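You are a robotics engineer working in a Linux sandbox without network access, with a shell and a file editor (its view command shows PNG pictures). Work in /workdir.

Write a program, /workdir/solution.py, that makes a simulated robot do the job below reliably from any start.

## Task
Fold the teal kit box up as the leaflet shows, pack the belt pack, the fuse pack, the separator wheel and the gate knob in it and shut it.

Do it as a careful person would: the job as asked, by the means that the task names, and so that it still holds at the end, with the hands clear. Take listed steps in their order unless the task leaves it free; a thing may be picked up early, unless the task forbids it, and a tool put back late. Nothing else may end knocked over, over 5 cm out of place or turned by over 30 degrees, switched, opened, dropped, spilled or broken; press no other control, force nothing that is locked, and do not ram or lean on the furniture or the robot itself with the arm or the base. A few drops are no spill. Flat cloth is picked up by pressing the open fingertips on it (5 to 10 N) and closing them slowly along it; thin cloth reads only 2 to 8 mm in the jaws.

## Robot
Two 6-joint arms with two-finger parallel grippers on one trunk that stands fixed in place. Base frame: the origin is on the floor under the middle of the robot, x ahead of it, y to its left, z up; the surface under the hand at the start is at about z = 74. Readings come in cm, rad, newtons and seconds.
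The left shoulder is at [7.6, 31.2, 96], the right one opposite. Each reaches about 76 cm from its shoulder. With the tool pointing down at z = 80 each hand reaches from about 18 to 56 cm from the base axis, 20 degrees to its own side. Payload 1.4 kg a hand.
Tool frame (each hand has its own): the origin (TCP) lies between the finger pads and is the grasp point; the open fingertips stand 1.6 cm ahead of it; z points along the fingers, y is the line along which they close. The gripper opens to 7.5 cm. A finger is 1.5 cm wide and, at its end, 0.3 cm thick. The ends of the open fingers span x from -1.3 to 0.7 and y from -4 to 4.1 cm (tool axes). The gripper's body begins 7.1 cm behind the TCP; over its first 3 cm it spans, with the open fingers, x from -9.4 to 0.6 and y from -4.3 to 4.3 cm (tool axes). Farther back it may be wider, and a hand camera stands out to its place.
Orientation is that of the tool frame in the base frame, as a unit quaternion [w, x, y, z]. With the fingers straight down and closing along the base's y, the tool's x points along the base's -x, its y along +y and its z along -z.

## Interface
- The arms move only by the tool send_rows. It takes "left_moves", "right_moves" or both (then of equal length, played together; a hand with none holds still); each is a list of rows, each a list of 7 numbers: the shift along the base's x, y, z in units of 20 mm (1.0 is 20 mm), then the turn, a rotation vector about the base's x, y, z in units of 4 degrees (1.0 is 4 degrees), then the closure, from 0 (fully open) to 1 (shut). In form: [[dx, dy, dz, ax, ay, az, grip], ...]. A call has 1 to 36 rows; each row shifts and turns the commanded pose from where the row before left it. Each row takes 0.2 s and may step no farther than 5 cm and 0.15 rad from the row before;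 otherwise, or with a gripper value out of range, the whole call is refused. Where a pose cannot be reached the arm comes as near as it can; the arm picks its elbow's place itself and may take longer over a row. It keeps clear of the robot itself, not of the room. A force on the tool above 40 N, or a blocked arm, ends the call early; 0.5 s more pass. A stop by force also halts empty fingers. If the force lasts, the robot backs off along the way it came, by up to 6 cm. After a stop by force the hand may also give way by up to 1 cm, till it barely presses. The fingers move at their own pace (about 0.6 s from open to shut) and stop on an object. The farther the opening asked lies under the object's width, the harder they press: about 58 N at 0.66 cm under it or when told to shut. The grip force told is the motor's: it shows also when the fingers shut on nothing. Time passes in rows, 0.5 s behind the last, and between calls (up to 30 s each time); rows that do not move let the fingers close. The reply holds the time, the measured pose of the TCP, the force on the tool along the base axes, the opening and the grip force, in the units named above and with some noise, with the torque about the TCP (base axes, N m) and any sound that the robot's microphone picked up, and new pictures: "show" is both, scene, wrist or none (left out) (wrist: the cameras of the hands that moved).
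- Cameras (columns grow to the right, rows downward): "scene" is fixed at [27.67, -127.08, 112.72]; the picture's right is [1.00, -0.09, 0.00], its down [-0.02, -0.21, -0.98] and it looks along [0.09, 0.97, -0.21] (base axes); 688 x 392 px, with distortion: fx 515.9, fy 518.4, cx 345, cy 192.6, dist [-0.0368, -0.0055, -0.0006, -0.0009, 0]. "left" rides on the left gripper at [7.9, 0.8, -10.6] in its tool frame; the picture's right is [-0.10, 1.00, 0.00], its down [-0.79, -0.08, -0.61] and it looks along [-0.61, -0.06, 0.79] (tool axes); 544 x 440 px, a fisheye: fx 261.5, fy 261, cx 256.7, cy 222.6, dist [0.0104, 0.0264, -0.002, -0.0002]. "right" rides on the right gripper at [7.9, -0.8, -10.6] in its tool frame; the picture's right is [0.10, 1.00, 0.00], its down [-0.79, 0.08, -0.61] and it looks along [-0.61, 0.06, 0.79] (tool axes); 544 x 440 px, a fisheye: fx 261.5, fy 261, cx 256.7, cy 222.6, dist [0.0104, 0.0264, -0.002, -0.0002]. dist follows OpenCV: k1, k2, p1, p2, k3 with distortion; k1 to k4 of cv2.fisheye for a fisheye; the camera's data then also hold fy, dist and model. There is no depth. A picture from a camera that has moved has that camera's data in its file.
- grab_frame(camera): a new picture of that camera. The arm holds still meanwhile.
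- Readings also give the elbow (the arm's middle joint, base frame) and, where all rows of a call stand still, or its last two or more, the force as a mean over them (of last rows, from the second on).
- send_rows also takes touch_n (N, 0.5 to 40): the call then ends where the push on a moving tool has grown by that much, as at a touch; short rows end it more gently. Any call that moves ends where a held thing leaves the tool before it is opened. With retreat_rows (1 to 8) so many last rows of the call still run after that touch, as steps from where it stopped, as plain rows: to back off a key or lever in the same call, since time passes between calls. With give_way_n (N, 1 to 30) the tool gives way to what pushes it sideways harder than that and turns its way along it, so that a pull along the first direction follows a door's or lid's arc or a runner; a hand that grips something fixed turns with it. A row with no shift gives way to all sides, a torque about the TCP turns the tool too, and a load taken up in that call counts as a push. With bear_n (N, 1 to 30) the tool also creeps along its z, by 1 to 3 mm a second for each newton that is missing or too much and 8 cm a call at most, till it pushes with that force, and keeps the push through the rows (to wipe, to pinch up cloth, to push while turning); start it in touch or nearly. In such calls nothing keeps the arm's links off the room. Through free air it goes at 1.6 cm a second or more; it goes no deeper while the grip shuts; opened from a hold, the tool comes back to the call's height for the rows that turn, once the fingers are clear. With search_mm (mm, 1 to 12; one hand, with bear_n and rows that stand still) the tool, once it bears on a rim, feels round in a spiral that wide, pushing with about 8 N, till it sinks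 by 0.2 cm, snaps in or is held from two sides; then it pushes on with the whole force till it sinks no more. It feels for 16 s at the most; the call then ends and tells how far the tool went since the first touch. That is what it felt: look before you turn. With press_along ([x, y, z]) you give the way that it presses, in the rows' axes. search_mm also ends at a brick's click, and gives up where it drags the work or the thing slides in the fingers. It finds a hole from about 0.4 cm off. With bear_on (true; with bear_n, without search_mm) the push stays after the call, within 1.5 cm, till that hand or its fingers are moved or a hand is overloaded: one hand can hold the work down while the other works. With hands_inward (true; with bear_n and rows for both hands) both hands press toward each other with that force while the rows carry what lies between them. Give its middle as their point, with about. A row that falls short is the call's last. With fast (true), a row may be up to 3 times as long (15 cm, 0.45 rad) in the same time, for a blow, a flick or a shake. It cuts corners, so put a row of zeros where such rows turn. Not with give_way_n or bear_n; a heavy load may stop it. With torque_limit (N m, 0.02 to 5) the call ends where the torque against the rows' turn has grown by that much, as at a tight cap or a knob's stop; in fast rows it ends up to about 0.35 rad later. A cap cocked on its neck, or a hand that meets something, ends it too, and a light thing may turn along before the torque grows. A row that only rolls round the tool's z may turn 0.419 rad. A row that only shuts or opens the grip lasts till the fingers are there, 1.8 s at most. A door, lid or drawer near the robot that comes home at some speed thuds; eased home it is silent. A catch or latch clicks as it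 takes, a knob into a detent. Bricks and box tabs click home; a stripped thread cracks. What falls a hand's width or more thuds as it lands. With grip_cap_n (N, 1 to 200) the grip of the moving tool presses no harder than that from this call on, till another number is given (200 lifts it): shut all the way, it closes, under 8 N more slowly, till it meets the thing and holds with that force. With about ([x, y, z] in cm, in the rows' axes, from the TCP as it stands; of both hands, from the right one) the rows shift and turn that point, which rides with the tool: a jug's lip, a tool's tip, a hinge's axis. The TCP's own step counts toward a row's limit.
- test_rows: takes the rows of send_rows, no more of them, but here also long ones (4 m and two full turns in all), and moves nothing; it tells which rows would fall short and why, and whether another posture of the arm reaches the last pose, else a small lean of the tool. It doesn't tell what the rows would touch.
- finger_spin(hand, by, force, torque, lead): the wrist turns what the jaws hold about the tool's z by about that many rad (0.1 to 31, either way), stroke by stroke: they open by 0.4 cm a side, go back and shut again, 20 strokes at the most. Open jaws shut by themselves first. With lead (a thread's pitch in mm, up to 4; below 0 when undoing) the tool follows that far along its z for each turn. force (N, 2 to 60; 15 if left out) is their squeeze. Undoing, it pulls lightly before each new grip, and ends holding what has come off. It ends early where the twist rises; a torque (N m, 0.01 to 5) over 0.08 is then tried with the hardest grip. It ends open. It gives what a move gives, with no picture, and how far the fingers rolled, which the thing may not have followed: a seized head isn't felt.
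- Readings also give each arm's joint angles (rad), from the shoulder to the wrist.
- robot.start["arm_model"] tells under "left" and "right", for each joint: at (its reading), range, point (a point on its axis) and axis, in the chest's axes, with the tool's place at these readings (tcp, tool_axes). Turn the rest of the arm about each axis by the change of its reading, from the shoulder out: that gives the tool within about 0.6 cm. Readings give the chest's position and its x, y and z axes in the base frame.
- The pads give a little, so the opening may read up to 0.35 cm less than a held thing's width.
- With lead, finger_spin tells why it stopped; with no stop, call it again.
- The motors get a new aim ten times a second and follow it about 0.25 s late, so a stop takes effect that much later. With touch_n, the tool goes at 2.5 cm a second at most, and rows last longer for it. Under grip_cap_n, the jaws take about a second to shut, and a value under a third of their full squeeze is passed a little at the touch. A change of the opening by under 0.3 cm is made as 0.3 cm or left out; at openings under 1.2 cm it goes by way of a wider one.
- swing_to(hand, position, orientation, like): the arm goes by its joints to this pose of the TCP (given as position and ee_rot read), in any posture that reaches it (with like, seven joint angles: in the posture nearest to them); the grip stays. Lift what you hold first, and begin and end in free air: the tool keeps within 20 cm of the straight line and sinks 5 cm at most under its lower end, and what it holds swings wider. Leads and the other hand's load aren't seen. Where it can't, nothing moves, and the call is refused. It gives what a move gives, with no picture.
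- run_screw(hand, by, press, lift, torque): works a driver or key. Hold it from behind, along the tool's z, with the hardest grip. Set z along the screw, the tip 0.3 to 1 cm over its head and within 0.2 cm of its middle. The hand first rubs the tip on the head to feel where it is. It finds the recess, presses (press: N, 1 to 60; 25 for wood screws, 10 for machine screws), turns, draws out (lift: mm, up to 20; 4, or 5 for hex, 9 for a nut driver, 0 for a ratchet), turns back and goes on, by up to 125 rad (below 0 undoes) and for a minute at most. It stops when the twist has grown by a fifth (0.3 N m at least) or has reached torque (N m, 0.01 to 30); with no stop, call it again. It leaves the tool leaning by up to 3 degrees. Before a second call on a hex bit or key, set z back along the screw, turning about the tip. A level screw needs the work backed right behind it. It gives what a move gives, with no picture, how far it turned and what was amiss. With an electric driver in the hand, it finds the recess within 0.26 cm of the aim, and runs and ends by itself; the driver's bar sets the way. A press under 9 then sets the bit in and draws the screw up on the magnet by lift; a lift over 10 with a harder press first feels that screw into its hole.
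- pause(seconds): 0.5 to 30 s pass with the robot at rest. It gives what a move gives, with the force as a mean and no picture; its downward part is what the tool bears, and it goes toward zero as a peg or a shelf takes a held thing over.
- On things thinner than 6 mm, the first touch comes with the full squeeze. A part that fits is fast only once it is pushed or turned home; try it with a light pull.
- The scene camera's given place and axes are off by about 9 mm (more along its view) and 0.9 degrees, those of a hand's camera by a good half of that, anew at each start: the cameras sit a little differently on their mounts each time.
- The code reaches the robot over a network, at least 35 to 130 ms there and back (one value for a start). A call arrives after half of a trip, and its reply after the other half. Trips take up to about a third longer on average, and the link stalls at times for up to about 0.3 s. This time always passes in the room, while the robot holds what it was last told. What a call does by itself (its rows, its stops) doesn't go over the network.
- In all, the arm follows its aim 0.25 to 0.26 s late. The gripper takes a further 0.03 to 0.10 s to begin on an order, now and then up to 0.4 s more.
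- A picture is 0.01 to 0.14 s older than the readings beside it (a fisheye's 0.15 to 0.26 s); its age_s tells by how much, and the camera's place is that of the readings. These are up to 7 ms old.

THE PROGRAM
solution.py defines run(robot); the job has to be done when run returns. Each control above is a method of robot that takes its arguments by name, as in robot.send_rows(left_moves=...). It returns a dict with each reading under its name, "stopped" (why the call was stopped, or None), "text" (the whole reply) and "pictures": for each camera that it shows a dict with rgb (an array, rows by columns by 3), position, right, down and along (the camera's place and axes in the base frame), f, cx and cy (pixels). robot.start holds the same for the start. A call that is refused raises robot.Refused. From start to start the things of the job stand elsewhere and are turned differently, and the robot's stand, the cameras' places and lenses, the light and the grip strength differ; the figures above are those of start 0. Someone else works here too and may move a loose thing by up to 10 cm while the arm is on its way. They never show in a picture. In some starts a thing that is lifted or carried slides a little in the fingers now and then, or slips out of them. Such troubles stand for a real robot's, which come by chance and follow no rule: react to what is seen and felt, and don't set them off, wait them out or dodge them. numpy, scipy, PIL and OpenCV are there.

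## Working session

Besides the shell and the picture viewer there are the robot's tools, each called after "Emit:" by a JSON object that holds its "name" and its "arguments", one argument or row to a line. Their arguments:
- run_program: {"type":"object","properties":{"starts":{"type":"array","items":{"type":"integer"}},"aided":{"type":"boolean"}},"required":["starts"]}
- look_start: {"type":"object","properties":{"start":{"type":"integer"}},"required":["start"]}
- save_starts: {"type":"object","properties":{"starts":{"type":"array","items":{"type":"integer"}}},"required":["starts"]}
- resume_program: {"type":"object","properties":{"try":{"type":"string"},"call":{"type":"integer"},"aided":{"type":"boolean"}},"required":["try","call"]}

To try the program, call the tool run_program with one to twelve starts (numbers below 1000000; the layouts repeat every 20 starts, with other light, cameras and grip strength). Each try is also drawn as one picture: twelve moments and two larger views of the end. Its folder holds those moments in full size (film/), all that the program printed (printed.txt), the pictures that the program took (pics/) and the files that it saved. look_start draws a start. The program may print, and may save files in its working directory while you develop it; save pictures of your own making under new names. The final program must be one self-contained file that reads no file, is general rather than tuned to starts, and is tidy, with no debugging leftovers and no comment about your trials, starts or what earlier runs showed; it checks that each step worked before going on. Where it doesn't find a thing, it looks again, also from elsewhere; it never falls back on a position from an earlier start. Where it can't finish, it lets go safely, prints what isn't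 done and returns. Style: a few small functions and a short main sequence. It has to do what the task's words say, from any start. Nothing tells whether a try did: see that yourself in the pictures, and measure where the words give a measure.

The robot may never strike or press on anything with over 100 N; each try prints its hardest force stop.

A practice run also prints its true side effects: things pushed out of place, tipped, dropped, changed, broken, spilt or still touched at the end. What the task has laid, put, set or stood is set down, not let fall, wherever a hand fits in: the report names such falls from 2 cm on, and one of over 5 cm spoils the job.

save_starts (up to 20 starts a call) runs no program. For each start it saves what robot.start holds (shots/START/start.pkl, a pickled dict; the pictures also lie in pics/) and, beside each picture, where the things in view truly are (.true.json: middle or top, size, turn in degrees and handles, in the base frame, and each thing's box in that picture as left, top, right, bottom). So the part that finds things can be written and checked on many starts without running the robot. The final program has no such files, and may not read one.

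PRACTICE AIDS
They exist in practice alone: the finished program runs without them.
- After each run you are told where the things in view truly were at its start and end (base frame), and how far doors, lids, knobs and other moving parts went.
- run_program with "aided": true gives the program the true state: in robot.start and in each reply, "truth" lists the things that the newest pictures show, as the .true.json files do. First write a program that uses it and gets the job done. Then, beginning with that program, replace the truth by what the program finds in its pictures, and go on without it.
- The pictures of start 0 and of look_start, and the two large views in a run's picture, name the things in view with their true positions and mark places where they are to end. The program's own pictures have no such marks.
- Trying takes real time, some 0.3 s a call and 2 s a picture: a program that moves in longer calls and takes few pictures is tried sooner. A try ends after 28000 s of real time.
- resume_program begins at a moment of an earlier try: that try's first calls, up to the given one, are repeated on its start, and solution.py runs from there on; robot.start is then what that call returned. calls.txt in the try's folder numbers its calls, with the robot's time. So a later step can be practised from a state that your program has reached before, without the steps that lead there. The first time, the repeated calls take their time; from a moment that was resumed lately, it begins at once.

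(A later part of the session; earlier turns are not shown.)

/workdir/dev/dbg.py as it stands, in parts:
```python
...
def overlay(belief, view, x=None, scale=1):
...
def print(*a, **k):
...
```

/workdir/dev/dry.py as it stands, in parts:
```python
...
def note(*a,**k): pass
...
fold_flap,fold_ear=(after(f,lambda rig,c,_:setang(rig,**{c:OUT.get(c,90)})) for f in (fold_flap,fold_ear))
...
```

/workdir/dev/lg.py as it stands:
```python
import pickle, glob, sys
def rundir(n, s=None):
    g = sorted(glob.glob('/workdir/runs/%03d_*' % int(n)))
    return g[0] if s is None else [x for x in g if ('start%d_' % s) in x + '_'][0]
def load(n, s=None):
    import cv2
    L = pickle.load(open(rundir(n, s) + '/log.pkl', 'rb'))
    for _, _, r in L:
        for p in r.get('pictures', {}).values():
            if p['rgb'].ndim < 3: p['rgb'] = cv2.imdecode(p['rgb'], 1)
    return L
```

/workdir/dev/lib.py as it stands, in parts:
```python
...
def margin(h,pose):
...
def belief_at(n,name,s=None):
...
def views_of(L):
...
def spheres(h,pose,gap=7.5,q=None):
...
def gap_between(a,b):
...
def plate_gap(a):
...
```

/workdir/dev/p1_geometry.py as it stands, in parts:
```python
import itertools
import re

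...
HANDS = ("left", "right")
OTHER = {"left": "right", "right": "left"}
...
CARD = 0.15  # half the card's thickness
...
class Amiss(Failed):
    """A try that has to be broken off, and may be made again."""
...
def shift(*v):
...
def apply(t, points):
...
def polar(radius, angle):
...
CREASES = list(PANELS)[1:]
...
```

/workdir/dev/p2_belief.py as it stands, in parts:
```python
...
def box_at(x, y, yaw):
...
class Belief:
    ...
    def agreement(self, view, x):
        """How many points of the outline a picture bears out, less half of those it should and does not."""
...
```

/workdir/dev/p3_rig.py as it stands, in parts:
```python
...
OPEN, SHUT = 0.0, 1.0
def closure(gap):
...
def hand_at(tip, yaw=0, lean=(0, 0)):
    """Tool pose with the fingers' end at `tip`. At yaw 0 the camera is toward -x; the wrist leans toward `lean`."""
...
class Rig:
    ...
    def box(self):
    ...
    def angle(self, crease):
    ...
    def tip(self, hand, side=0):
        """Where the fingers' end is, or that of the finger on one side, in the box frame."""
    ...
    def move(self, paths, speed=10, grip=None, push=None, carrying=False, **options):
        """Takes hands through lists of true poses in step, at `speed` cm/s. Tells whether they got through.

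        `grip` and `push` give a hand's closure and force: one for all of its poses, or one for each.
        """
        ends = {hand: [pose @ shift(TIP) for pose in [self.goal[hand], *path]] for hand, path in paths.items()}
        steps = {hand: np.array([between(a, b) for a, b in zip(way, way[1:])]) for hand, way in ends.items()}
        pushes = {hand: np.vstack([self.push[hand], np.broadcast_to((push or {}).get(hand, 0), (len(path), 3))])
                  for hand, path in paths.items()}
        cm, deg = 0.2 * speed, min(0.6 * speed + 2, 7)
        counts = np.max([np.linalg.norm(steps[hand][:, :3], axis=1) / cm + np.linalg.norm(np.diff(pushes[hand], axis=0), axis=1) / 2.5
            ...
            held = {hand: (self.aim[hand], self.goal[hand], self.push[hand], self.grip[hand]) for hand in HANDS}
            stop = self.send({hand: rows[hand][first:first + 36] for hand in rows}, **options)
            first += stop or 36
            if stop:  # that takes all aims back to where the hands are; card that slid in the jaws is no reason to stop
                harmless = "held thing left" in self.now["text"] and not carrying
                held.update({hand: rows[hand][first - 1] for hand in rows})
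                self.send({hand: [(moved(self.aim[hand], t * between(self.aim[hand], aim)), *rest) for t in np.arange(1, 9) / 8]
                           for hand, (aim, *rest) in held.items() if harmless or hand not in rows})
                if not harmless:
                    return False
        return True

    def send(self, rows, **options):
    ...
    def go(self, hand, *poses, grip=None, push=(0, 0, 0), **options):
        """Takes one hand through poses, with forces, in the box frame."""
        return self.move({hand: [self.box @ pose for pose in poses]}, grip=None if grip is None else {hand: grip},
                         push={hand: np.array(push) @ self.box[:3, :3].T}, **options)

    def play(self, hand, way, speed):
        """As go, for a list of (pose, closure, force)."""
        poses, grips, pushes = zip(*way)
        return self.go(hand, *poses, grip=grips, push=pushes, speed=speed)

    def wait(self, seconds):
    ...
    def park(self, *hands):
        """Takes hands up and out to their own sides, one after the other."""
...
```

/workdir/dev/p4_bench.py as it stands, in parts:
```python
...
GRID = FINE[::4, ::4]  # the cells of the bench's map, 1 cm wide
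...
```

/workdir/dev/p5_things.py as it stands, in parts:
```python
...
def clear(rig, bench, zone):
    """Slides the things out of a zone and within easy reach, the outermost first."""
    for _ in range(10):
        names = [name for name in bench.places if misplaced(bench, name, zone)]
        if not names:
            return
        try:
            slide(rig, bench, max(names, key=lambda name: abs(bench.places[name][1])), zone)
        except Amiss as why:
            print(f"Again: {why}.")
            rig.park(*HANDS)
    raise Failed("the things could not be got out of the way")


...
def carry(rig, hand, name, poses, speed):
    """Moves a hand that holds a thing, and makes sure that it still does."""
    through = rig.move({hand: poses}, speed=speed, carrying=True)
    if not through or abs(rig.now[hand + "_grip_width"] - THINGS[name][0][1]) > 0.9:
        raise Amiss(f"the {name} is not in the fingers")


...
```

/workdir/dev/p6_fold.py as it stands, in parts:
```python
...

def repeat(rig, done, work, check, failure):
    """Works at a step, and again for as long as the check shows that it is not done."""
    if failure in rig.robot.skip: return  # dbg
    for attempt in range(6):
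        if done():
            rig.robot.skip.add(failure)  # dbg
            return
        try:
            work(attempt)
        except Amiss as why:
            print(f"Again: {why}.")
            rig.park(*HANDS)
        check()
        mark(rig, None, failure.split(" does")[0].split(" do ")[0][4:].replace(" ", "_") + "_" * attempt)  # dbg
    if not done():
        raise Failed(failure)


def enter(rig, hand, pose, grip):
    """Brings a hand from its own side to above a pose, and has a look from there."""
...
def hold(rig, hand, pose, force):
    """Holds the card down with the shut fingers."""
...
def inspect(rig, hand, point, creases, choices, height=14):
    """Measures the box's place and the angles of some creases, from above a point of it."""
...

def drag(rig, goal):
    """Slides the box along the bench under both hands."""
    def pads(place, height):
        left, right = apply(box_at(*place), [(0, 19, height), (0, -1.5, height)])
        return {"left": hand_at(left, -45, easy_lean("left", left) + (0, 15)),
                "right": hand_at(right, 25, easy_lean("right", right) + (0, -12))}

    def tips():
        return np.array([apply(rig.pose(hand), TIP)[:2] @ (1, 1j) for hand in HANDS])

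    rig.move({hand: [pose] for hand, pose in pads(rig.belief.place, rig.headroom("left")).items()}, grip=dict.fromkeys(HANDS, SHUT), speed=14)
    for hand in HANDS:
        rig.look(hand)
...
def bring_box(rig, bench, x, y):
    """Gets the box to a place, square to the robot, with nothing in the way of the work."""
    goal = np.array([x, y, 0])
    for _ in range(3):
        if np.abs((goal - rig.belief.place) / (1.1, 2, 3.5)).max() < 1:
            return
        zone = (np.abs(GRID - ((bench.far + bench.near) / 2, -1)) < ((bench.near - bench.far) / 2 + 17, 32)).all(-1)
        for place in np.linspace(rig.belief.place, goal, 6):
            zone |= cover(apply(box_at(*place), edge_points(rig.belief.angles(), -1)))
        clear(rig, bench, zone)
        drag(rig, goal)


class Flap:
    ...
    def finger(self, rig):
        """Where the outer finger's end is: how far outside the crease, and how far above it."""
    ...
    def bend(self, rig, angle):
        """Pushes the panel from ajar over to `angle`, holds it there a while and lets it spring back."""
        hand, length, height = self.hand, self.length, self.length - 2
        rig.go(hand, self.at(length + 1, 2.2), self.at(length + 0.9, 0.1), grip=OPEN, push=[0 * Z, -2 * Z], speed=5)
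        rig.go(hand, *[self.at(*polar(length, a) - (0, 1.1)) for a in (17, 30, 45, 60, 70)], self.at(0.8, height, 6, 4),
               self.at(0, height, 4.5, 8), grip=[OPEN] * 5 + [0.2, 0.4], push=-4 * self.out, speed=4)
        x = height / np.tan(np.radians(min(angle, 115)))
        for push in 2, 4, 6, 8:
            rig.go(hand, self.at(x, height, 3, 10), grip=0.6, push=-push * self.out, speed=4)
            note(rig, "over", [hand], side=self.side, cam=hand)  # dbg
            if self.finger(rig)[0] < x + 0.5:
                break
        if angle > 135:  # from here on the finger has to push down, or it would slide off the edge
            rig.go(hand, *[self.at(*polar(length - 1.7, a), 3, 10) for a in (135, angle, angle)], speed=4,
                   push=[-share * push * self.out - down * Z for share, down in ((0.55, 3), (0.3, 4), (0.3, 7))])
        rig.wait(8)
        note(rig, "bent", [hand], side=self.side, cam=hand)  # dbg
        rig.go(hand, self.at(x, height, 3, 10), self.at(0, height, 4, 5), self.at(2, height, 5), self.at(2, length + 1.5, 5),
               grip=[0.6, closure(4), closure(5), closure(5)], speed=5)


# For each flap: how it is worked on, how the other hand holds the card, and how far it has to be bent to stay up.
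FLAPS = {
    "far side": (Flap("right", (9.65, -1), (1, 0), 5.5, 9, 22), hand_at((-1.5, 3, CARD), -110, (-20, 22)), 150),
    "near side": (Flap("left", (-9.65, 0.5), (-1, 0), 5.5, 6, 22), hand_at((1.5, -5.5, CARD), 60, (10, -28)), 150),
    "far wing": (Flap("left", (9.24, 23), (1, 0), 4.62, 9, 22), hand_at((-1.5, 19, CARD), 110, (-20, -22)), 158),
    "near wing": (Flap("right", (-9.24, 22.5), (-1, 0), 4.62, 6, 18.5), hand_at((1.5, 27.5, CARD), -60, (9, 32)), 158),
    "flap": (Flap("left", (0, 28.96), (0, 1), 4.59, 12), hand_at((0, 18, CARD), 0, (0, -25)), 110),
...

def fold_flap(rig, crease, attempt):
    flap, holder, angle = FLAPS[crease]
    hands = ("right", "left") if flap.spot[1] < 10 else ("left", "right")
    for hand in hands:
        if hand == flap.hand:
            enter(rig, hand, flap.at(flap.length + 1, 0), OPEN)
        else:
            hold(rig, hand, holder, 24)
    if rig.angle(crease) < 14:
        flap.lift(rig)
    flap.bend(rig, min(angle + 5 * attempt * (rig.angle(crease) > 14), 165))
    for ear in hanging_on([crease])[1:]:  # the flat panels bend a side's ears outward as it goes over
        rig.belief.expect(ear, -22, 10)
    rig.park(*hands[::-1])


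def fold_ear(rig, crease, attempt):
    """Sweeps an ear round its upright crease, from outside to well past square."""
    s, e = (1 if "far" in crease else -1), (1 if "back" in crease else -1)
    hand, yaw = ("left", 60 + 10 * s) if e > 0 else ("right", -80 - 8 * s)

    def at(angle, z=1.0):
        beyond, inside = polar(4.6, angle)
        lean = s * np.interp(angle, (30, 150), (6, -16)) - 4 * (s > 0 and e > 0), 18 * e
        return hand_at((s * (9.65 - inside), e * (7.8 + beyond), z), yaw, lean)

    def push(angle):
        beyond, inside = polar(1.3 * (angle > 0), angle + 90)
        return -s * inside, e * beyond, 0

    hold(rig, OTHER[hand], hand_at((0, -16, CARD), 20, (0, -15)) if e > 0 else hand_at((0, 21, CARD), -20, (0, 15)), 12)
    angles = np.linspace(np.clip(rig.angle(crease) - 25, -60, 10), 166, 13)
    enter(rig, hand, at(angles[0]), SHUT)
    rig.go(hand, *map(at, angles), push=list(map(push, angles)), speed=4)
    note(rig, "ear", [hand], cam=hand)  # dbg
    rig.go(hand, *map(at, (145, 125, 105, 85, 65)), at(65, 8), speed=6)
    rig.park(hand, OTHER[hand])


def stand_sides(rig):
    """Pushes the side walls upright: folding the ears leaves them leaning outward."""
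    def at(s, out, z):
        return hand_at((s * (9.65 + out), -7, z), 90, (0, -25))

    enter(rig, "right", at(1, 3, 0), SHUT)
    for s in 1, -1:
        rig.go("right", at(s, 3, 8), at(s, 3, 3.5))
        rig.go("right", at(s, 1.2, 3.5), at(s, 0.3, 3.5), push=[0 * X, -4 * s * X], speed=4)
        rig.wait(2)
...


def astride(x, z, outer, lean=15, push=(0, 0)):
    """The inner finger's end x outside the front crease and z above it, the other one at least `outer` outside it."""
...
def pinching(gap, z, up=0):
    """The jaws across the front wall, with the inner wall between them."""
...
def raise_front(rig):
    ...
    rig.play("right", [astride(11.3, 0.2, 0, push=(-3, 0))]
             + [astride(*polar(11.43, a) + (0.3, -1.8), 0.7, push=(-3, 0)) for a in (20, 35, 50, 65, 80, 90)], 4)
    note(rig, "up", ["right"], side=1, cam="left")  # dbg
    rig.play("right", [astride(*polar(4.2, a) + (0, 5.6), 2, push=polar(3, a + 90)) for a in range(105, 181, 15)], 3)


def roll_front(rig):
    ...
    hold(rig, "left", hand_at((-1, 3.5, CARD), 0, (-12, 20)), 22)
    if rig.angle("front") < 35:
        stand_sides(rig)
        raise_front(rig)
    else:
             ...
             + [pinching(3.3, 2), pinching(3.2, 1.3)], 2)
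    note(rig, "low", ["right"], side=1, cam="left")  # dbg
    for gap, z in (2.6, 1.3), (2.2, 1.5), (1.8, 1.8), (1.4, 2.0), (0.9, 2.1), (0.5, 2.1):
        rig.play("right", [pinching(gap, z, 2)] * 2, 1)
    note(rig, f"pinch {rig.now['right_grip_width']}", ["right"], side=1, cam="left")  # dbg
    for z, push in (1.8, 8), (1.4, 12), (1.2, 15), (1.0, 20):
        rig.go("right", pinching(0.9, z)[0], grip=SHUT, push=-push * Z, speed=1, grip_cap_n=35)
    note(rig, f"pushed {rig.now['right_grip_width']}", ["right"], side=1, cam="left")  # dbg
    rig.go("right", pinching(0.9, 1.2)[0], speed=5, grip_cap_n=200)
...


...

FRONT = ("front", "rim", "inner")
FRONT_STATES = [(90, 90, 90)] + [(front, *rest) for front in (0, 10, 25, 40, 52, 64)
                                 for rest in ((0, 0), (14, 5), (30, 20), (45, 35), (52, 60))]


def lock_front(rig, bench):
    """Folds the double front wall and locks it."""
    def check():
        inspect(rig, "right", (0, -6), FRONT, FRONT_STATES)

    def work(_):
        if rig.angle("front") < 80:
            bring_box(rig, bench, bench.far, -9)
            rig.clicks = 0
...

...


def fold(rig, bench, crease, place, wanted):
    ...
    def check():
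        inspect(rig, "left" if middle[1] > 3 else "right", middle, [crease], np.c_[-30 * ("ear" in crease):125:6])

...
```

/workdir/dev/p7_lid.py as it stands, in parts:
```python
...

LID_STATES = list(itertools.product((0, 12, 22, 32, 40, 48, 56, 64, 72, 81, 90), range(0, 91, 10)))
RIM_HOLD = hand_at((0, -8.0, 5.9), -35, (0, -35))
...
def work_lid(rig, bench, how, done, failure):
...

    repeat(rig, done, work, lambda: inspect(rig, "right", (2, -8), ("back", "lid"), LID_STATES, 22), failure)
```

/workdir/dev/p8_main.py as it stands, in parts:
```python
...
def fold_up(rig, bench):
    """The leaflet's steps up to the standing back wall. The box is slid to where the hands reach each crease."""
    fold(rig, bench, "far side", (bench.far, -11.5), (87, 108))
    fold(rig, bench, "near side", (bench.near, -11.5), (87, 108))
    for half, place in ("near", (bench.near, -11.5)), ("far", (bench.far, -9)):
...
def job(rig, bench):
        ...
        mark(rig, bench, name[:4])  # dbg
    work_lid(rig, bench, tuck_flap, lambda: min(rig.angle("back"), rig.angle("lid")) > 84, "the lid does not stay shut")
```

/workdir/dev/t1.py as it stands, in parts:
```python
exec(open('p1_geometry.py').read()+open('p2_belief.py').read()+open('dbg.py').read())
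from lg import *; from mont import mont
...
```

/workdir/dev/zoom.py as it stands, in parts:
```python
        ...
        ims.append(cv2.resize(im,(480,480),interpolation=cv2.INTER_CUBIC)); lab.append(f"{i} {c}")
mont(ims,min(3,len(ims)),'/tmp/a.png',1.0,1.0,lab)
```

```bash
cd /workdir/dev; cat tr.py lib.py | head -90; N0=0 ./tr.py 59:8 68 84
```

```text
#!/usr/bin/env python3
"""tr.py run[:start] first last [hand]: readings of calls (tip by the belief at the last mark before)"""
import sys
exec(compile(open("/workdir/dev/lib.py").read(),"lib","exec"))
a=sys.argv[1].split(':'); s=int(a[1]) if len(a)>1 else None
L=load(a[0],s) if s is not None else load(a[0]); M=pickle.load(open(rundir(a[0],s)+'/marks.pkl','rb'))
n0=int(os.environ.get('N0',0)); f,l=int(sys.argv[2]),int(sys.argv[3])
m=max([m for m in M.values() if m['n']<=f] or M.values(),key=lambda m:m['n']); B=Belief(m['model']); B.x=m['x']
for i in range(f,l+1):
    name,kw,r=L[i-n0]
    if 'left_position' not in r: print(i,name,kw); continue
    hs=[h for h in HANDS if h+'_moves' in kw] or sys.argv[4:5]
    o=f"{i} {name[:5]} t{r['time_s']:.0f}"
    for h in hs:
        P=B.error(h,read_joints(r,h))@read_pose(r,h); p=apply(P,TIP)
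        if os.environ.get('BOX'): p=apply(inv(B.box()),p)
        o+=f" {h[0]} n{len(kw.get(h+'_moves',[]))} {p.round(1)} F{np.round(r[h+'_force']).astype(int)} w{r[h+'_grip_width']}"
    print(o,r['stopped'] or '')
import glob, os
os.chdir('/workdir/dev')
exec(''.join(open(f).read() for f in sorted(glob.glob('p[0-8]_*.py')))+open('dbg.py').read())
from lg import *
from mont import mont
def start(s): return pickle.load(open(f'/workdir/shots/{s}/start.pkl','rb'))
def truth(s):
    import json
    d={}
    for c in ['scene','left','right']:
        for t in json.load(open(f'/workdir/shots/{s}/pics/000_{c}.true.json'))['things']:
            d[t['name']]=t
    return d
def camera_of(pic): return frame(pic["position"], [pic[a] for a in ("right", "down", "along")])
S2=start(2); ARMS={h:Arm(S2,h) for h in HANDS}
def margin(h,pose):
    a=ARMS[h]; best=-99
    az=np.degrees(np.arctan2(pose[1,3]-a.points[0][1],pose[0,3]-6))*a.axes[0][2]
    yaw=np.degrees(np.arctan2(-pose[1,0],-pose[0,0]))
    q0=np.array([az,40,60,60,90,np.clip((az*a.axes[0][2]-yaw)*-a.axes[5][2],-110,110)])
    q,m=a.solve(pose,q0)
    if m>.05: return -m,q
    return np.abs(q[:,None]-a.limits).min(),q
def belief_at(n,name,s=None):
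    M=pickle.load(open(rundir(n,s)+'/marks.pkl','rb'))[name]
    B=Belief(M['model']); B.x=np.array(M['x']); B.cov=np.array(M['cov']); return B
def views_of(L):
    out=[]
    for i,(name,kw,r) in enumerate(L):
        if 'left_position' in r: now=r
        for h in HANDS:
            if h in r.get('pictures',{}) and name!='start':
                v=View(h,r['pictures'][h],now); v.i=i; v.truth=r.get('truth'); v.now=now; out.append(v)
    return out

# ---- rough shape of an arm, as spheres (offline planning only)
def _toolspheres():
    S=[]
    for x in (-8,-5.5,-3,-0.7):
        for y in (-2.9,0,2.9): S.append((x,y,-8.6,1.7))
    for x in (-6,-2.5):
        for y in (-3.5,0,3.5): S.append((x,y,-11,2))
    S+= [(-4.3,0,-14,3.2),(2.5,0,-10,1.8),(5,0,-10.5,2),(8.3,0,-11,2.8)]
    return np.array(S,float)
TOOLS=_toolspheres()
def spheres(h,pose,gap=7.5,q=None):
    if q is None: m,q=margin(h,pose)
    tool,P,A=ARMS[h].chain(q)
    S=[np.c_[apply(pose,TOOLS[:,:3]),TOOLS[:,3]]]
    F=[(x,s*(gap/2+0.15+0.07*(1.6-z)),z,0.3+0.07*(1.6-z)) for s in (-1,1) for z in (1.3,0,-1.5,-3,-4.5,-6) for x in np.arange(0.3,-1.3-(1.6-z)*0.93,-1.2)]
    F=np.array(F); S.append(np.c_[apply(pose,F[:,:3]),F[:,3]])
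    c=P[5]-pose[:3,2]*3.6; out=unit(P[4]-c)
    S.append([[*(c+out*k),3.3] for k in (0,3.5,7)])
    S.append([[*P[3],3.6],[*(P[3]+out*4),3.2]])
    S.append([[*((P[3]+c)/2+out*5.5),3.2]])
    S.append([[*(P[2]+(P[3]-P[2])*t),4.3] for t in np.linspace(0,0.9,8)])
    S.append([[*(P[1]+(P[2]-P[1])*t),4.5] for t in np.linspace(0,1,8)])
    return np.vstack(S)
def gap_between(a,b):
    d=np.linalg.norm(a[:,None,:3]-b[None,:,:3],axis=-1)-a[:,None,3]-b[None,:,3]
    i,j=np.unravel_index(d.argmin(),d.shape); return d.min(),i,j
def plate_gap(a):
    a=a[:-8]; d=np.c_[np.maximum(a[:,0]-17,0),np.maximum(np.maximum(80-a[:,2],a[:,2]-86),0)]
    return (np.linalg.norm(d,axis=1)-a[:,3]).min()
def check(B,left=None,right=None,gl=0,gr=7.5):
    out=[];S={}
    for h,p,g in (("left",left,gl),("right",right,gr)):
        if p is None: continue
        m,q=margin(h,B@p); S[h]=spheres(h,B@p,g,q)
        out.append("%s lim %.0f elbow %.0f plate %.1f low %.1f"%(h[0],m,q[2],plate_gap(S[h]),(S[h][:len(TOOLS),2]-S[h][:len(TOOLS),3]).min()-TABLE))
    if len(S)==2: out.append("apart %.1f (%d,%d)"%gap_between(S["left"],S["right"]))
    return " | ".join(out)
68 grab_frame {'camera': 'right'}
69 send_ t92 r n7 [ 36.1 -30.2  85. ] F[ 0  1 -2] w7.49 
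70 send_ t94 l n9 [48.2 11.  82.9] F[-5  1  0] w0.0 r n9 [38.2 -7.1 82.8] F[-6 -2  0] w0.0 
71 pause t96 
72 grab_frame {'camera': 'left'}
73 pause t97 
74 grab_frame {'camera': 'right'}
75 send_ t99 l n4 [48.1 11.  75.5] F[0 0 1] w0.0 r n4 [38.2 -7.4 75.5] F[0 0 2] w0.0 
76 send_ t100 l n3 [48.  11.  74.4] F[-1  1  8] w0.0 
77 send_ t101 r n3 [38.3 -7.3 74.5] F[-1  1  8] w0.0 
78 send_ t105 l n13 [40.2  7.5 74.3] F[ 8  2 10] w0.0 r n13 [ 37.1 -11.4  74.4] F[3 4 8] w0.0 
79 send_ t106 l n6 [36.2  6.  74.3] F[7 1 9] w0.0 r n6 [ 36.9 -12.5  74.5] F[2 6 8] w0.0 
80 send_ t109 l n8 [36.4  5.8 84.1] F[ 0  0 -2] w0.0 r n8 [ 37.1 -12.5  84.3] F[ 0  0 -2] w0.0 
81 pause t110 
82 grab_frame {'camera': 'left'}
83 pause t111 
84 grab_frame {'camera': 'right'}
```

```bash
cd /workdir/dev; cat > t26.py <<'EOF'
exec(open('lib.py').read())
L=load(59,8); V={v.i:v for v in views_of(L)}
print([i for i in V if i>1180][:10])
B=belief_at(59,'lid',8)
v=V[1194]
ims=[]
for st in [(89,67,48),(89,91,48),(89,91,88)]:
    x=B.x.copy()
    for c,a in zip(("back","lid","flap"),st): x[47+CREASES.index(c)]=a
    print(st,B.agreement(v,x))
    ims.append(overlay(B,v,x,1))
cv2.imwrite('/tmp/a.png',np.hstack(ims))
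EOF
python3 t26.py
```

```text
[1182, 1183, 1186, 1187, 1194, 1198, 1204, 1207, 1210, 1211]
(89, 67, 48) 164.80146965280875
(89, 91, 48) 118.99072767459388
(89, 91, 88) 202.14941625048027
```

View /tmp/a.png

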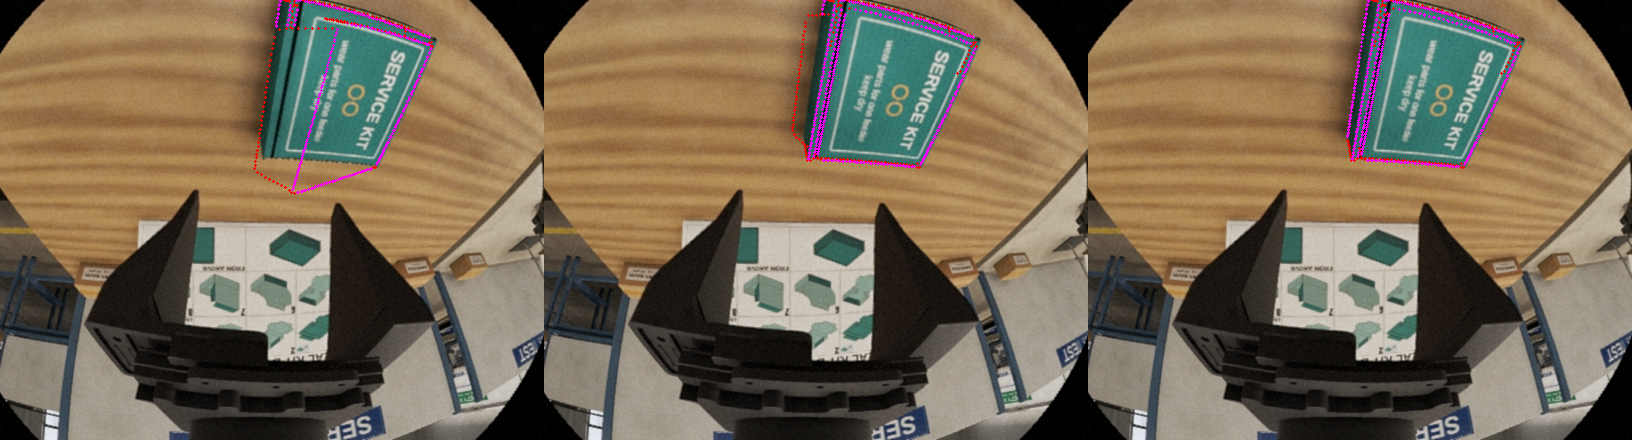

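```bash
cd /workdir/dev; cp -r p*.py old/ 2>/dev/null; python3 - <<'EOF'
import re
def sub(f,a,b,n=1):
    s=open(f).read(); assert s.count(a)>=1,(f,a); open(f,'w').write(s.replace(a,b) if n==0 else s.replace(a,b,n))
# --- rig: stops raise
sub('p3_rig.py','''at `speed` cm/s. Tells whether they got through.
''','''at `speed` cm/s.
''')
sub('p3_rig.py','''                if not harmless:
                    return False
        return True
''','''                if not harmless:
                    raise Amiss("a move was stopped")
''')
sub('p3_rig.py','''        return self.move({hand: [self.box @ pose for pose in poses]}, grip=None if grip is None else {hand: grip},
                         push={hand: np.array(push) @ self.box[:3, :3].T}, **options)''','''        self.move({hand: [self.box @ pose for pose in poses]}, grip=None if grip is None else {hand: grip},
                  push={hand: np.array(push) @ self.box[:3, :3].T}, **options)''')
sub('p3_rig.py','''        return self.go(hand, *poses, grip=grips''','''        self.go(hand, *poses, grip=grips''')
open('p3_rig.py','a').write('''
    def withdraw(self):
        """Breaks off: lets go of what the fingers pinch, backs both hands out along their fingers and parks them."""
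        for hand, _ in itertools.product(HANDS[::-1], range(3)):
            width, pose = self.now[hand + "_grip_width"], self.goal[hand]
            with contextlib.suppress(Amiss):
                self.move({hand: [pose] * 4 + [pose @ shift(0, 0, -3)]}, speed=5, grip_cap_n=200,
                          grip={hand: closure(width + 1.5) if width > 0.15 else SHUT})
                self.park(hand)
''')
EOF
cat dry.py
```

```text
#!/usr/bin/env python3
"""dry.py starts... [-v] [-dx=1]: plays the job on ideal arms and prints tight clearances."""
import sys, traceback
exec(compile(open("/workdir/dev/lib.py").read(),"lib","exec"))
OPT=dict(a[1:].split('=') for a in sys.argv[1:] if '=' in a)
class DryRobot:
    def __init__(s): s.start=dict(S2); s.angles={}; s.n=0; s.n0=0; s.boxtrue=None; s.skip=set()
    def pause(s,seconds): return dict(s.rig.now,text='')
    def grab_frame(s,camera): pass
SHOWN=set()
class DryRig(Rig):
    verbose="-v" in sys.argv
    def look(s,*a,**k): pass
    def view(s,h): return None
    def set(s,h,pose,push,grip):
        q,_=s.belief.arms[h].solve(pose,read_joints(s.now,h)); s.now=dict(s.now)
        s.now[h+"_joint angles"]=np.insert(np.radians(q),2,0); s.now[h+"_position"]=pose[:3,3]
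        s.now[h+"_ee_rot"]=np.roll(Rotation.from_matrix(pose[:3,:3]).as_quat(),1); s.now[h+"_force"]=-2*push; s.now[h+"_grip_width"]=max(7.5*(1-grip),s.holding)
        return q
    def send(s,rows,**o):
        w=dict(apart=(99,),plate=(99,),lim=(99,),low=(99,),card=(99,),elbow=(999,),leaf=(99,),step=(99,))
        n=len(next(iter(rows.values())))
        for i in range(n):
            for h in rows:
                d=between(s.aim[h],rows[h][i][0]); w["step"]=min(w["step"],(round(min(5-np.linalg.norm(d[:3]),8.59-np.linalg.norm(d[3:])),1),i,h))
                s.aim[h],s.goal[h],s.push[h],s.grip[h]=rows[h][i]; s.set(h,*rows[h][i][1:])
            if i%2 and i<n-1: continue
            for kind,poses in (("pose",s.goal),("aim",s.aim)):
                Q={h:s.belief.arms[h].solve(poses[h],read_joints(s.now,h))[0] for h in HANDS}
                S={h:spheres(h,poses[h],s.now[h+"_grip_width"],Q[h]) for h in HANDS}
                d,a,b=gap_between(S["left"],S["right"]); w["apart"]=min(w["apart"],(round(d,1),i,kind,int(a),int(b)))
                for h in rows:
                    w["plate"]=min(w["plate"],(round(plate_gap(S[h]),1),i,kind,h))
                    m=np.abs(Q[h][:,None]-ARMS[h].limits); w["lim"]=min(w["lim"],(round(m.min()),i,h,int(m.min(1).argmin())))
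                    w["elbow"]=min(w["elbow"],(round(Q[h][2]),i,h))
                    if kind=="pose":
                        body=np.r_[S[h][:len(TOOLS)],S[h][-22:]]
                        w["low"]=min(w["low"],(round((body[:,2]-body[:,3]).min()-TABLE,1),i,h))
                        d,name=card_gap(S[h] if s.free else body,s.box,s.belief.angles()); w["card"]=min(w["card"],(round(d,1),i,h,name))
                        w["leaf"]=min(w["leaf"],(round(gap_between(S[h],s.leaf)[0],1),i,h))
        bad={k:tuple(float(x) if isinstance(x,np.floating) else x for x in v) for k,v in w.items() if v[0]<dict(apart=2.5,plate=1.8,lim=5,low=2.5,card=1,elbow=38,leaf=1.5,step=0.3)[k] or s.verbose}
        if bad:
            st=">".join(f"{f.name}:{LINE(f.lineno)}" for f in traceback.extract_stack() if f.filename=="<string>" and f.name not in("move","go","play","<genexpr>","<module>","job","fold","work_lid","repeat","work","fold_up","lock_front"))
            key=(s.tag,st,tuple((k,round(v[0]/(3 if k in('lim','elbow') else .7))) for k,v in bad.items()))
            if key not in SHOWN: print(" ",s.tag,st,"rows",n,bad)
            SHOWN.add(key)
        s.robot.n+=1
        return 0
    def move(s,paths,speed=10,**k):
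        s.free=speed>=8
        if k.get("grip_cap_n")==35 and s.tag in THINGS: s.holding=THINGS[s.tag][0][1]
        if k.get("grip_cap_n")==200:
            if s.holding: s.true[s.tag]=np.r_[apply(s.box,(*THINGS[s.tag][1],0))[:2],0]
            s.holding=0
        return Rig.move(s,paths,speed,**k)
ENDS=np.cumsum([open(f).read().count('\n') for f in sorted(glob.glob('p[0-8]_*.py'))])
def LINE(n): return n-np.r_[0,ENDS][np.searchsorted(ENDS,n)]
def note(*a,**k): pass
def compare(rig,tag): pass
def mark(*a): pass
def glance(rig,bench,hand,name):
    if "slide" == traceback.extract_stack()[-2].name: rig.true[name]=bench.places[name].copy(); print("   slid",name,"to",rig.true[name][:2].round())
    bench.places[name]=rig.true[name].copy(); return True
def setang(rig,**k):
    for c,a in k.items(): rig.belief.expect(c,a,2)
def after(f,effect):
    def g(rig,*a):
        rig.tag=a[0] if a else f.__name__; r=f(rig,*a); effect(rig,*a); return r
    g.__name__=f.__name__; return g
OUT={"flap":68,"far wing":98,"near wing":98}
fold_flap,fold_ear=(after(f,lambda rig,c,_:setang(rig,**{c:OUT.get(c,90)})) for f in (fold_flap,fold_ear))
roll_front=after(roll_front,lambda rig:None); seat_tabs=after(seat_tabs,lambda rig:setattr(rig,'clicks',2))
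Flap.bend=(lambda f:lambda s,rig,a:(f(s,rig,a),setang(rig,**{rig.tag:OUT.get(rig.tag,90)})))(Flap.bend)
raise_front=(lambda f:lambda rig:(f(rig),setang(rig,front=90,rim=90,inner=90)))(raise_front)
push_lid=(lambda f:lambda rig,b,l:(f(rig,b,l),setang(rig,**(dict(back=42,lid=20) if b<90 else dict(back=90,lid=66))))[0])(push_lid)
raise_back=after(raise_back,lambda rig:None); tuck_flap=after(tuck_flap,lambda rig:setang(rig,back=90,lid=90,flap=90))
pack=(lambda f:lambda rig,bench,name:(setattr(rig,'tag',name),f(rig,bench,name)))(pack)
bring_box=(lambda f:lambda rig,bench,x,y:(f(rig,bench,x,y),rig.belief.x.__setitem__(BOX_PART,(x+float(OPT.get('dx',0)),y+float(OPT.get('dy',0)),float(OPT.get('da',0))))))(bring_box)
Belief.measure=Belief.see=lambda *a,**k:True
D=pickle.load(open('bench53.pkl','rb'))
for st in [int(a) for a in sys.argv[1:] if a[0]!="-"]:
    print("start",st); T=truth(st); R=DryRobot(); rig=R.rig=DryRig(R); rig.tag="start"; rig.holding=0
    rig.belief.x[BOX_PART]=*T['teal kit box']['centre'][:2],T['teal kit box']['yaw']
    bench=Bench.__new__(Bench)
    if st in D: bench.__dict__.update(D[st][2])
    else: bench.top=(GRID[...,0]>17)&(abs(GRID[...,1]+3)<56)&~((GRID[...,0]>60)&(abs(GRID[...,1]+4)<16)); bench.far,bench.near=37,40
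    bench.places={k:np.r_[T[k]['centre'][:2],T[k]['yaw']] for k in THINGS}; rig.true={k:v.copy() for k,v in bench.places.items()}
    foot=[(GRID[i,j,0],GRID[i,j,1]) for j in range(35,95) for i in [np.argmax((GRID[:,0,0]>45)&~bench.top[:,j])] if i and GRID[i,j,0]<77]
    x0=min(p[0] for p in foot); rig.leaf=np.array([(x+.6*h,y,TABLE+.8*h,0) for x,y in foot if x<x0+9 for h in range(0,28,2)])
    for h in HANDS:
        pose=station(h,*BOX_VIEWS[-1]); rig.goal[h]=rig.aim[h]=pose
        rig.now=dict(rig.now); rig.now[h+"_joint angles"]=np.insert(np.radians(margin(h,pose)[1]),2,0); rig.set(h,pose,np.zeros(3),0)
    rig.park(*HANDS)
    try:
        if "-things" in sys.argv:
            bring_box(rig,bench,bench.far,-11.5); rig.belief.x[BOX_PART]=38,-4,0
            setang(rig,**{c:OUT.get(c,90) for c in CREASES}); setang(rig,back=48,lid=8)
            for name in THINGS: pack(rig,bench,name)
        else: job(rig,bench)
    except Failed as e: print("  FAILED",rig.tag,[f"{f.name}:{LINE(f.lineno)}" for f in traceback.extract_tb(e.__traceback__)][2:],e)
    print("  calls",R.n)
```

```bash
cd /workdir/dev; cat > ed.py <<'EOF'
def sub(f,a,b):
    s=open(f).read(); assert s.count(a)==1,(f,s.count(a),a); open(f,'w').write(s.replace(a,b))
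def cut(f,a,b,new):
    s=open(f).read(); i=s.index(a); j=s.index(b,i) if b else len(s); open(f,'w').write(s[:i]+new+s[j:])
EOF
python3 - <<'EOF'
from ed import *
sub('p1_geometry.py','import itertools\n','import contextlib\nimport itertools\n')
cut('p3_rig.py','    def withdraw',None,'''    def withdraw(self):
        """Breaks off: lets go of any card between the fingers and parks the hands, the one that holds it down last."""
        for hand in sorted(HANDS, key=lambda hand: -self.push[hand][2]):
            width = self.now[hand + "_grip_width"]
            if self.grip[hand] == SHUT and 0.15 < width < 2.5:
                self.move({hand: [self.goal[hand]] * 4}, grip={hand: closure(width + 1.5)}, grip_cap_n=200)
            for _ in range(3):
                with contextlib.suppress(Amiss):
                    self.park(hand)
                    break
''')
sub('p6_fold.py','''            print(f"Again: {why}.")
            rig.park(*HANDS)''','''            print(f"Again: {why}.")
            rig.withdraw()''')
sub('p5_things.py','''            print(f"Again: {why}.")
            rig.park(*HANDS)''','''            print(f"Again: {why}.")
            rig.withdraw()''')
sub('p5_things.py','''    through = rig.move({hand: poses}, speed=speed, carrying=True)
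    if not through or abs(''','''    rig.move({hand: poses}, speed=speed, carrying=True)
    if abs(''')
# --- drag
sub('p6_fold.py','''    """Slides the box along the bench under both hands."""
    def pads(place, height):
        left, right = apply(box_at(*place), [(0, 19, height), (0, -1.5, height)])
''','''    """Slides the box along the bench under both hands, set as far apart as the flat panels let them."""
    spots = 27 if rig.angle("flap") < 15 else 23, -16 if max(map(rig.angle, FRONT)) < 12 else -2.5

    def pads(place, height):
        left, right = apply(box_at(*place), [(0, v, height) for v in spots])
''')
cut('p6_fold.py','    goal = np.array([x, y, 0])','        zone = (np.abs(GRID','''    goal = np.array([x, y, 0])
    for attempt in range(4):
        way = (goal - rig.belief.place) / (1.2, 2, 4.5)
        if np.abs(way).max() < 1 + 0.2 * attempt:
            return
''')
sub('p6_fold.py','        drag(rig, goal)\n','        drag(rig, goal + way.clip(-1, 1) * (0.6, 0.6, 2))  # a little farther, as the fingers creep on the card\n')
# --- bend
cut('p6_fold.py','        if angle > 135:','        rig.wait(8)','''        if angle > 135:  # from here on the finger has to push down, or it would slide off the edge
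            rig.go(hand, self.at(*polar(length - 1.7, 135), 3, 10), push=-0.55 * push * self.out - 3 * Z, speed=4)
            for more in range(-8, 15, 2):
                rig.go(hand, self.at(*polar(length - 1.7, angle + more), 3, 10), speed=2,
                       push=-0.3 * push * self.out - (6.5 + more / 4) * Z)
                if np.angle(self.finger(rig) @ (1, 1j), deg=True) % 360 > angle - 5:
                    break
            note(rig, f"down {more}", [hand], side=self.side, cam=hand)  # dbg
''')
sub('p6_fold.py','(-20, 22)), 150)','(-20, 22)), 149)'); sub('p6_fold.py','(10, -28)), 150)','(10, -28)), 149)')
sub('p6_fold.py','(-20, -22)), 158)','(-20, -22)), 165)'); sub('p6_fold.py','(9, 32)), 158)','(9, 32)), 165)')
sub('p6_fold.py','''    flap.bend(rig, min(angle + 5 * attempt * (rig.angle(crease) > 14), 165))
''','''    bent_before = rig.angle(crease) > 0.42 * angle
    flap.bend(rig, min(angle + bent_before * (3 + 2 * attempt), 170))
''')
# --- ears
cut('p6_fold.py','def fold_ear','def stand_sides','''def fold_ear(rig, crease, attempt):
    """Sweeps an ear round its upright crease, from outside to well past square."""
    s, e = (1 if "far" in crease else -1), (1 if "back" in crease else -1)
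    hand, yaw, lean, holder = EARS[crease]

    def at(angle, reach=4.6, z=1.0):
        beyond, inside = polar(reach, angle)
        return hand_at((s * (9.65 - inside), e * (7.8 + beyond), z), np.interp(angle, (0, 90), yaw),
                       (s * np.interp(angle, (30, 150), (6, -16)) + lean[0], lean[1]))

    def push(angle):
        beyond, inside = polar(1.3 * (angle > 0), angle + 90)
        return -s * inside, e * beyond, 0

    hold(rig, OTHER[hand], holder, 12)
    out = 3.4 - polar(5.95, min(rig.angle(crease), 0))[1]
    start, angles = at(-np.degrees(np.arctan2(out, 3)), np.hypot(out, 3), 1.5), np.linspace(-20, 166, 13)
    enter(rig, hand, start, SHUT)
    rig.go(hand, start, speed=6)
    rig.go(hand, *map(at, angles), push=list(map(push, angles)), speed=4)
    note(rig, "ear", [hand], cam=hand)  # dbg
    rig.go(hand, *map(at, (145, 125, 105, 85, 65)), at(65, z=8), speed=6)
    rig.park(hand, OTHER[hand])


''')
sub('p6_fold.py','''def fold_flap(''','''# For each ear: the hand that sweeps it, its first and last yaw, its lean, and how the other hand holds the card.
EARS = {
    "near back ear": ("right", (100, 90), (0, 5), hand_at((0, 26, CARD), -60, (0, 20))),
    "near front ear": ("right", (-84, -72), (0, -18), hand_at((0, 21, CARD), -20, (0, 15))),
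    "far back ear": ("left", (75, 70), (-4, 18), hand_at((0, -16, CARD), 20, (0, -15))),
    "far front ear": ("right", (-88, -88), (0, -18), hand_at((0, 21, CARD), -20, (0, 15))),
}


def fold_flap(''')
sub('p6_fold.py','np.c_[-30 * ("ear" in crease):125:6]','np.c_[-66 * ("ear" in crease):125:6]')
# --- front
sub('p6_fold.py','''astride(*polar(11.43, a) + (0.3, -1.8), 0.7''','''astride(*polar(11.43, a) + (0.3, -1.8 - a / 150), 0.7''')
sub('p6_fold.py','''astride(*polar(4.2, a) + (0, 5.6), 2''','''astride(*polar(2.4 + a / 100, a) + (0, 5.6), 2''')
sub('p6_fold.py','''    if rig.angle("front") < 35:
''','''    if rig.angle("rim") + rig.angle("inner") < 65:
''')
sub('p6_fold.py','''    note(rig, "low", ["right"], side=1, cam="left")  # dbg
''','''    note(rig, "low", ["right"], side=1, cam="left")  # dbg
    if rig.tip("right", 1)[1] < -6.6 or rig.tip("right")[2] > 2.8:
        raise Amiss("the inner wall did not go down")
''')
sub('p6_fold.py','''    for z, push in (1.8, 8), (1.4, 12), (1.2, 15), (1.0, 20):
        rig.go("right", pinching(0.9, z)[0], grip=SHUT, push=-push * Z, speed=1, grip_cap_n=35)
''','''    with contextlib.suppress(Amiss):
        for z, push in (1.8, 8), (1.4, 12), (1.2, 15), (1.0, 20):
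            rig.go("right", pinching(0.9, z)[0], grip=SHUT, push=-push * Z, speed=1, grip_cap_n=35)
''')
sub('p6_fold.py','''for rest in ((0, 0), (14, 5), (30, 20), (45, 35), (52, 60))]''','''for rest in ((0, 0), (14, 3), (26, 3), (40, 10), (45, 35), (52, 60))]''')
s=open('p6_fold.py').read(); i=s.index('FRONT = ('); j=s.index('def lock_front'); blk=s[i:j]; s=s[:i]+s[j:]
s=s.replace('def repeat(',blk+'def repeat(',1).replace('folding\n\nFRONT','folding\n\nFRONT'); open('p6_fold.py','w').write(s)
# --- lid
sub('p7_lid.py','''    repeat(rig, done, work, lambda: inspect(rig, "right", (2, -8), ("back", "lid"), LID_STATES, 22), failure)
''','''    def check():
        states = [(90, 90, 90)] + [(*state, rig.angle("flap")) for state in LID_STATES]
        inspect(rig, "right", (2, -8), LID, states, 22)

    repeat(rig, done, work, check, failure)
''')
sub('p7_lid.py','LID_STATES = ','LID = ("back", "lid", "flap")\nLID_STATES = ')
sub('p8_main.py','min(rig.angle("back"), rig.angle("lid")) > 84','min(map(rig.angle, LID)) > 82')
sub('p8_main.py','''"far side", (bench.far, -11.5), (87, 108))''','''"far side", (bench.far, -11.5), (84, 108))''')
sub('p8_main.py','''"near side", (bench.near, -11.5), (87, 108))''','''"near side", (bench.near, -11.5), (84, 108))''')
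EOF
sed -i 's/^def note(\*a,\*\*k): pass/def note(*a,**k): pass/' dry.py; time ./dry.py 2; ./dry.py 12
```

```text
start 2
   slid fuse pack to [37. 52.]
   slid separator wheel to [ 38. -37.]
   slid gate knob to [ 51. -37.]
  near back ear fold_ear:226 rows 6 {'plate': (0.2, 5, 'aim', 'right')}
  near back ear fold_ear:227 rows 31 {'apart': (-0.5, 16, 'pose', 12, 82), 'plate': (0.8, 0, 'aim', 'right')}
  near back ear fold_ear:229 rows 16 {'apart': (-0.4, 8, 'pose', 12, 82)}
  near back ear fold_ear:230>park:166 rows 13 {'apart': (0.6, 0, 'aim', 93, 82)}
  near front ear fold_ear:226 rows 6 {'plate': (1.3, 5, 'aim', 'right')}
  near wing fold_flap:205>park:166 rows 18 {'apart': (2.2, 0, 'aim', 90, 82)}
  raise_back raise_back:55>hold:38 rows 1 {'card': (0.7, 0, 'right', 'front')}
  raise_back raise_back:57>lift_lid:32 rows 1 {'card': (-0.3, 0, 'left', 'flap')}
  raise_back raise_back:57>lift_lid:34 rows 31 {'lim': (1, 30, 'left', 3)}
  raise_back raise_back:57>lift_lid:36 rows 16 {'lim': (3, 0, 'left', 3)}
  raise_back raise_back:62>park:166 rows 19 {'card': (0.5, 0, 'right', 'front')}
  raise_back raise_back:61 rows 22 {'card': (-0.9, 4, 'left', 'flap')}
  tuck_flap tuck_flap:80>hold:38 rows 1 {'card': (0.7, 0, 'right', 'front')}
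  tuck_flap tuck_flap:81>push_lid:49 rows 34 {'card': (-1.1, 22, 'left', 'flap')}
  tuck_flap tuck_flap:107>park:166 rows 11 {'card': (0.9, 0, 'right', 'lid')}
  calls 408
start 12
   slid belt pack to [51. 37.]
   slid fuse pack to [39. 36.]
   slid gate knob to [ 46. -37.]
  near side fold_flap:198>hold:37>enter:31 rows 9 {'lim': (4, 6, 'right', 3)}
  near back ear fold_ear:227 rows 31 {'apart': (-0.5, 16, 'pose', 12, 82)}
  near back ear fold_ear:229 rows 16 {'apart': (-0.0, 8, 'pose', 12, 82)}
  near back ear fold_ear:230>park:166 rows 13 {'apart': (0.9, 0, 'aim', 93, 82)}
  near wing fold_flap:196>enter:31 rows 16 {'apart': (1.6, 15, 'pose', 89, 82)}
  near wing fold_flap:200>lift:131 rows 4 {'apart': (1.7, 0, 'aim', 89, 82)}
  near wing fold_flap:200>lift:135 rows 15 {'apart': (2.3, 14, 'aim', 90, 82)}
  near wing fold_flap:200>lift:140 rows 6 {'apart': (1.3, 5, 'aim', 90, 82)}
  near wing fold_flap:200>lift:144 rows 8 {'apart': (1.4, 0, 'aim', 90, 82)}
  near wing fold_flap:202>bend:150 rows 14 {'apart': (1.5, 10, 'aim', 90, 82)}
  near wing fold_flap:202>bend:154 rows 2 {'apart': (2.3, 0, 'aim', 90, 82)}
  near wing fold_flap:202>bend:168 rows 12 {'apart': (1.5, 10, 'aim', 90, 82)}
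  near wing fold_flap:205>park:166 rows 18 {'apart': (1.5, 0, 'aim', 89, 82)}
  raise_back raise_back:55>hold:38 rows 1 {'card': (0.7, 0, 'right', 'front')}
  raise_back raise_back:57>lift_lid:32 rows 1 {'card': (-0.3, 0, 'left', 'flap')}
  raise_back raise_back:57>lift_lid:34 rows 31 {'lim': (1, 30, 'left', 3)}
  raise_back raise_back:57>lift_lid:36 rows 16 {'lim': (3, 0, 'left', 3)}
  raise_back raise_back:62>park:166 rows 19 {'card': (0.5, 0, 'right', 'front')}
  raise_back raise_back:61 rows 22 {'card': (-0.9, 4, 'left', 'flap')}
  tuck_flap tuck_flap:80>hold:38 rows 1 {'card': (0.7, 0, 'right', 'front')}
  tuck_flap tuck_flap:81>push_lid:49 rows 34 {'card': (-1.1, 22, 'left', 'flap')}
  tuck_flap tuck_flap:107>park:166 rows 11 {'card': (0.9, 0, 'right', 'lid')}
  calls 416
real	0m24.653s
user	0m23.383s
sys	0m1.355s
```

```bash
cd /workdir/dev; cat > t27.py <<'EOF'
exec(open('lib.py').read())
def at(s,e,yaw,lean,angle,reach=4.6,z=1.0):
    beyond, inside = polar(reach, angle)
    return hand_at((s * (9.65 - inside), e * (7.8 + beyond), z), np.interp(angle, (0, 90), yaw),(s * np.interp(angle, (30, 150), (6, -16)) + lean[0], lean[1]))
for yaw,lean in [((100,90),(0,5)),((100,90),(4,0)),((100,90),(6,-8)),((105,100),(6,-5))]:
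  for hold in [((0,26),-60,(0,20)),((3,26),-30,(5,25)),((3,26),0,(8,25)),((3,26),-90,(5,25)),((4,26),30,(10,25)),((3,26),-60,(10,30))]:
    H=hand_at((*hold[0],CARD),hold[1],hold[2]); out=[]
    for bx in (39,49):
      for da in (-6,6):
        B=box_at(bx,-11.5,da); m,q=margin('left',B@H); SL=spheres('left',B@H,0,q); 
        for a,r in ((-65,7.5),(-20,4.6),(30,4.6),(90,4.6),(130,4.6),(166,4.6)):
            P=B@at(-1,1,yaw,lean,a,r); m2,q2=margin('right',P); SR=spheres('right',P,0,q2)
            out.append((gap_between(SL,SR)[0],plate_gap(SR),m,m2,q2[2]))
    print(yaw,lean,hold,np.min(out,0).round(1))
EOF
python3 t27.py
```

```text
(100, 90) (0, 5) ((0, 26), -60, (0, 20)) [-0.1 -1.7 30.6 -0.3 16.2]
(100, 90) (0, 5) ((3, 26), -30, (5, 25)) [ 3.7 -1.7 -2.6 -0.3 16.2]
(100, 90) (0, 5) ((3, 26), 0, (8, 25)) [ 3.6 -1.7 -4.6 -0.3 16.2]
(100, 90) (0, 5) ((3, 26), -90, (5, 25)) [ 0.7 -1.7 15.2 -0.3 16.2]
(100, 90) (0, 5) ((4, 26), 30, (10, 25)) [ 1.8 -1.7 -5.1 -0.3 16.2]
(100, 90) (0, 5) ((3, 26), -60, (10, 30)) [ 3.4 -1.7 -2.1 -0.3 16.2]
(100, 90) (4, 0) ((0, 26), -60, (0, 20)) [ 1.1 -1.7 30.6  0.8 23.6]
(100, 90) (4, 0) ((3, 26), -30, (5, 25)) [ 4.9 -1.7 -2.6  0.8 23.6]
(100, 90) (4, 0) ((3, 26), 0, (8, 25)) [ 5.  -1.7 -4.6  0.8 23.6]
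(100, 90) (4, 0) ((3, 26), -90, (5, 25)) [ 2.3 -1.7 15.2  0.8 23.6]
(100, 90) (4, 0) ((4, 26), 30, (10, 25)) [ 2.6 -1.7 -5.1  0.8 23.6]
(100, 90) (4, 0) ((3, 26), -60, (10, 30)) [ 4.  -1.7 -2.1  0.8 23.6]
(100, 90) (6, -8) ((0, 26), -60, (0, 20)) [ 2.9 -1.4 30.6 10.  43.5]
(100, 90) (6, -8) ((3, 26), -30, (5, 25)) [ 6.9 -1.4 -2.6 10.  43.5]
(100, 90) (6, -8) ((3, 26), 0, (8, 25)) [ 7.5 -1.4 -4.6 10.  43.5]
(100, 90) (6, -8) ((3, 26), -90, (5, 25)) [ 4.3 -1.4 15.2 10.  43.5]
(100, 90) (6, -8) ((4, 26), 30, (10, 25)) [ 4.8 -1.4 -5.1 10.  43.5]
(100, 90) (6, -8) ((3, 26), -60, (10, 30)) [ 6.1 -1.4 -2.1 10.  43.5]
(105, 100) (6, -5) ((0, 26), -60, (0, 20)) [ 2.3 -1.7 30.6  8.2 42. ]
(105, 100) (6, -5) ((3, 26), -30, (5, 25)) [ 6.3 -1.7 -2.6  8.2 42. ]
(105, 100) (6, -5) ((3, 26), 0, (8, 25)) [ 6.6 -1.7 -4.6  8.2 42. ]
(105, 100) (6, -5) ((3, 26), -90, (5, 25)) [ 3.8 -1.7 15.2  8.2 42. ]
(105, 100) (6, -5) ((4, 26), 30, (10, 25)) [ 4.1 -1.7 -5.1  8.2 42. ]
(105, 100) (6, -5) ((3, 26), -60, (10, 30)) [ 5.6 -1.7 -2.1  8.2 42. ]
```

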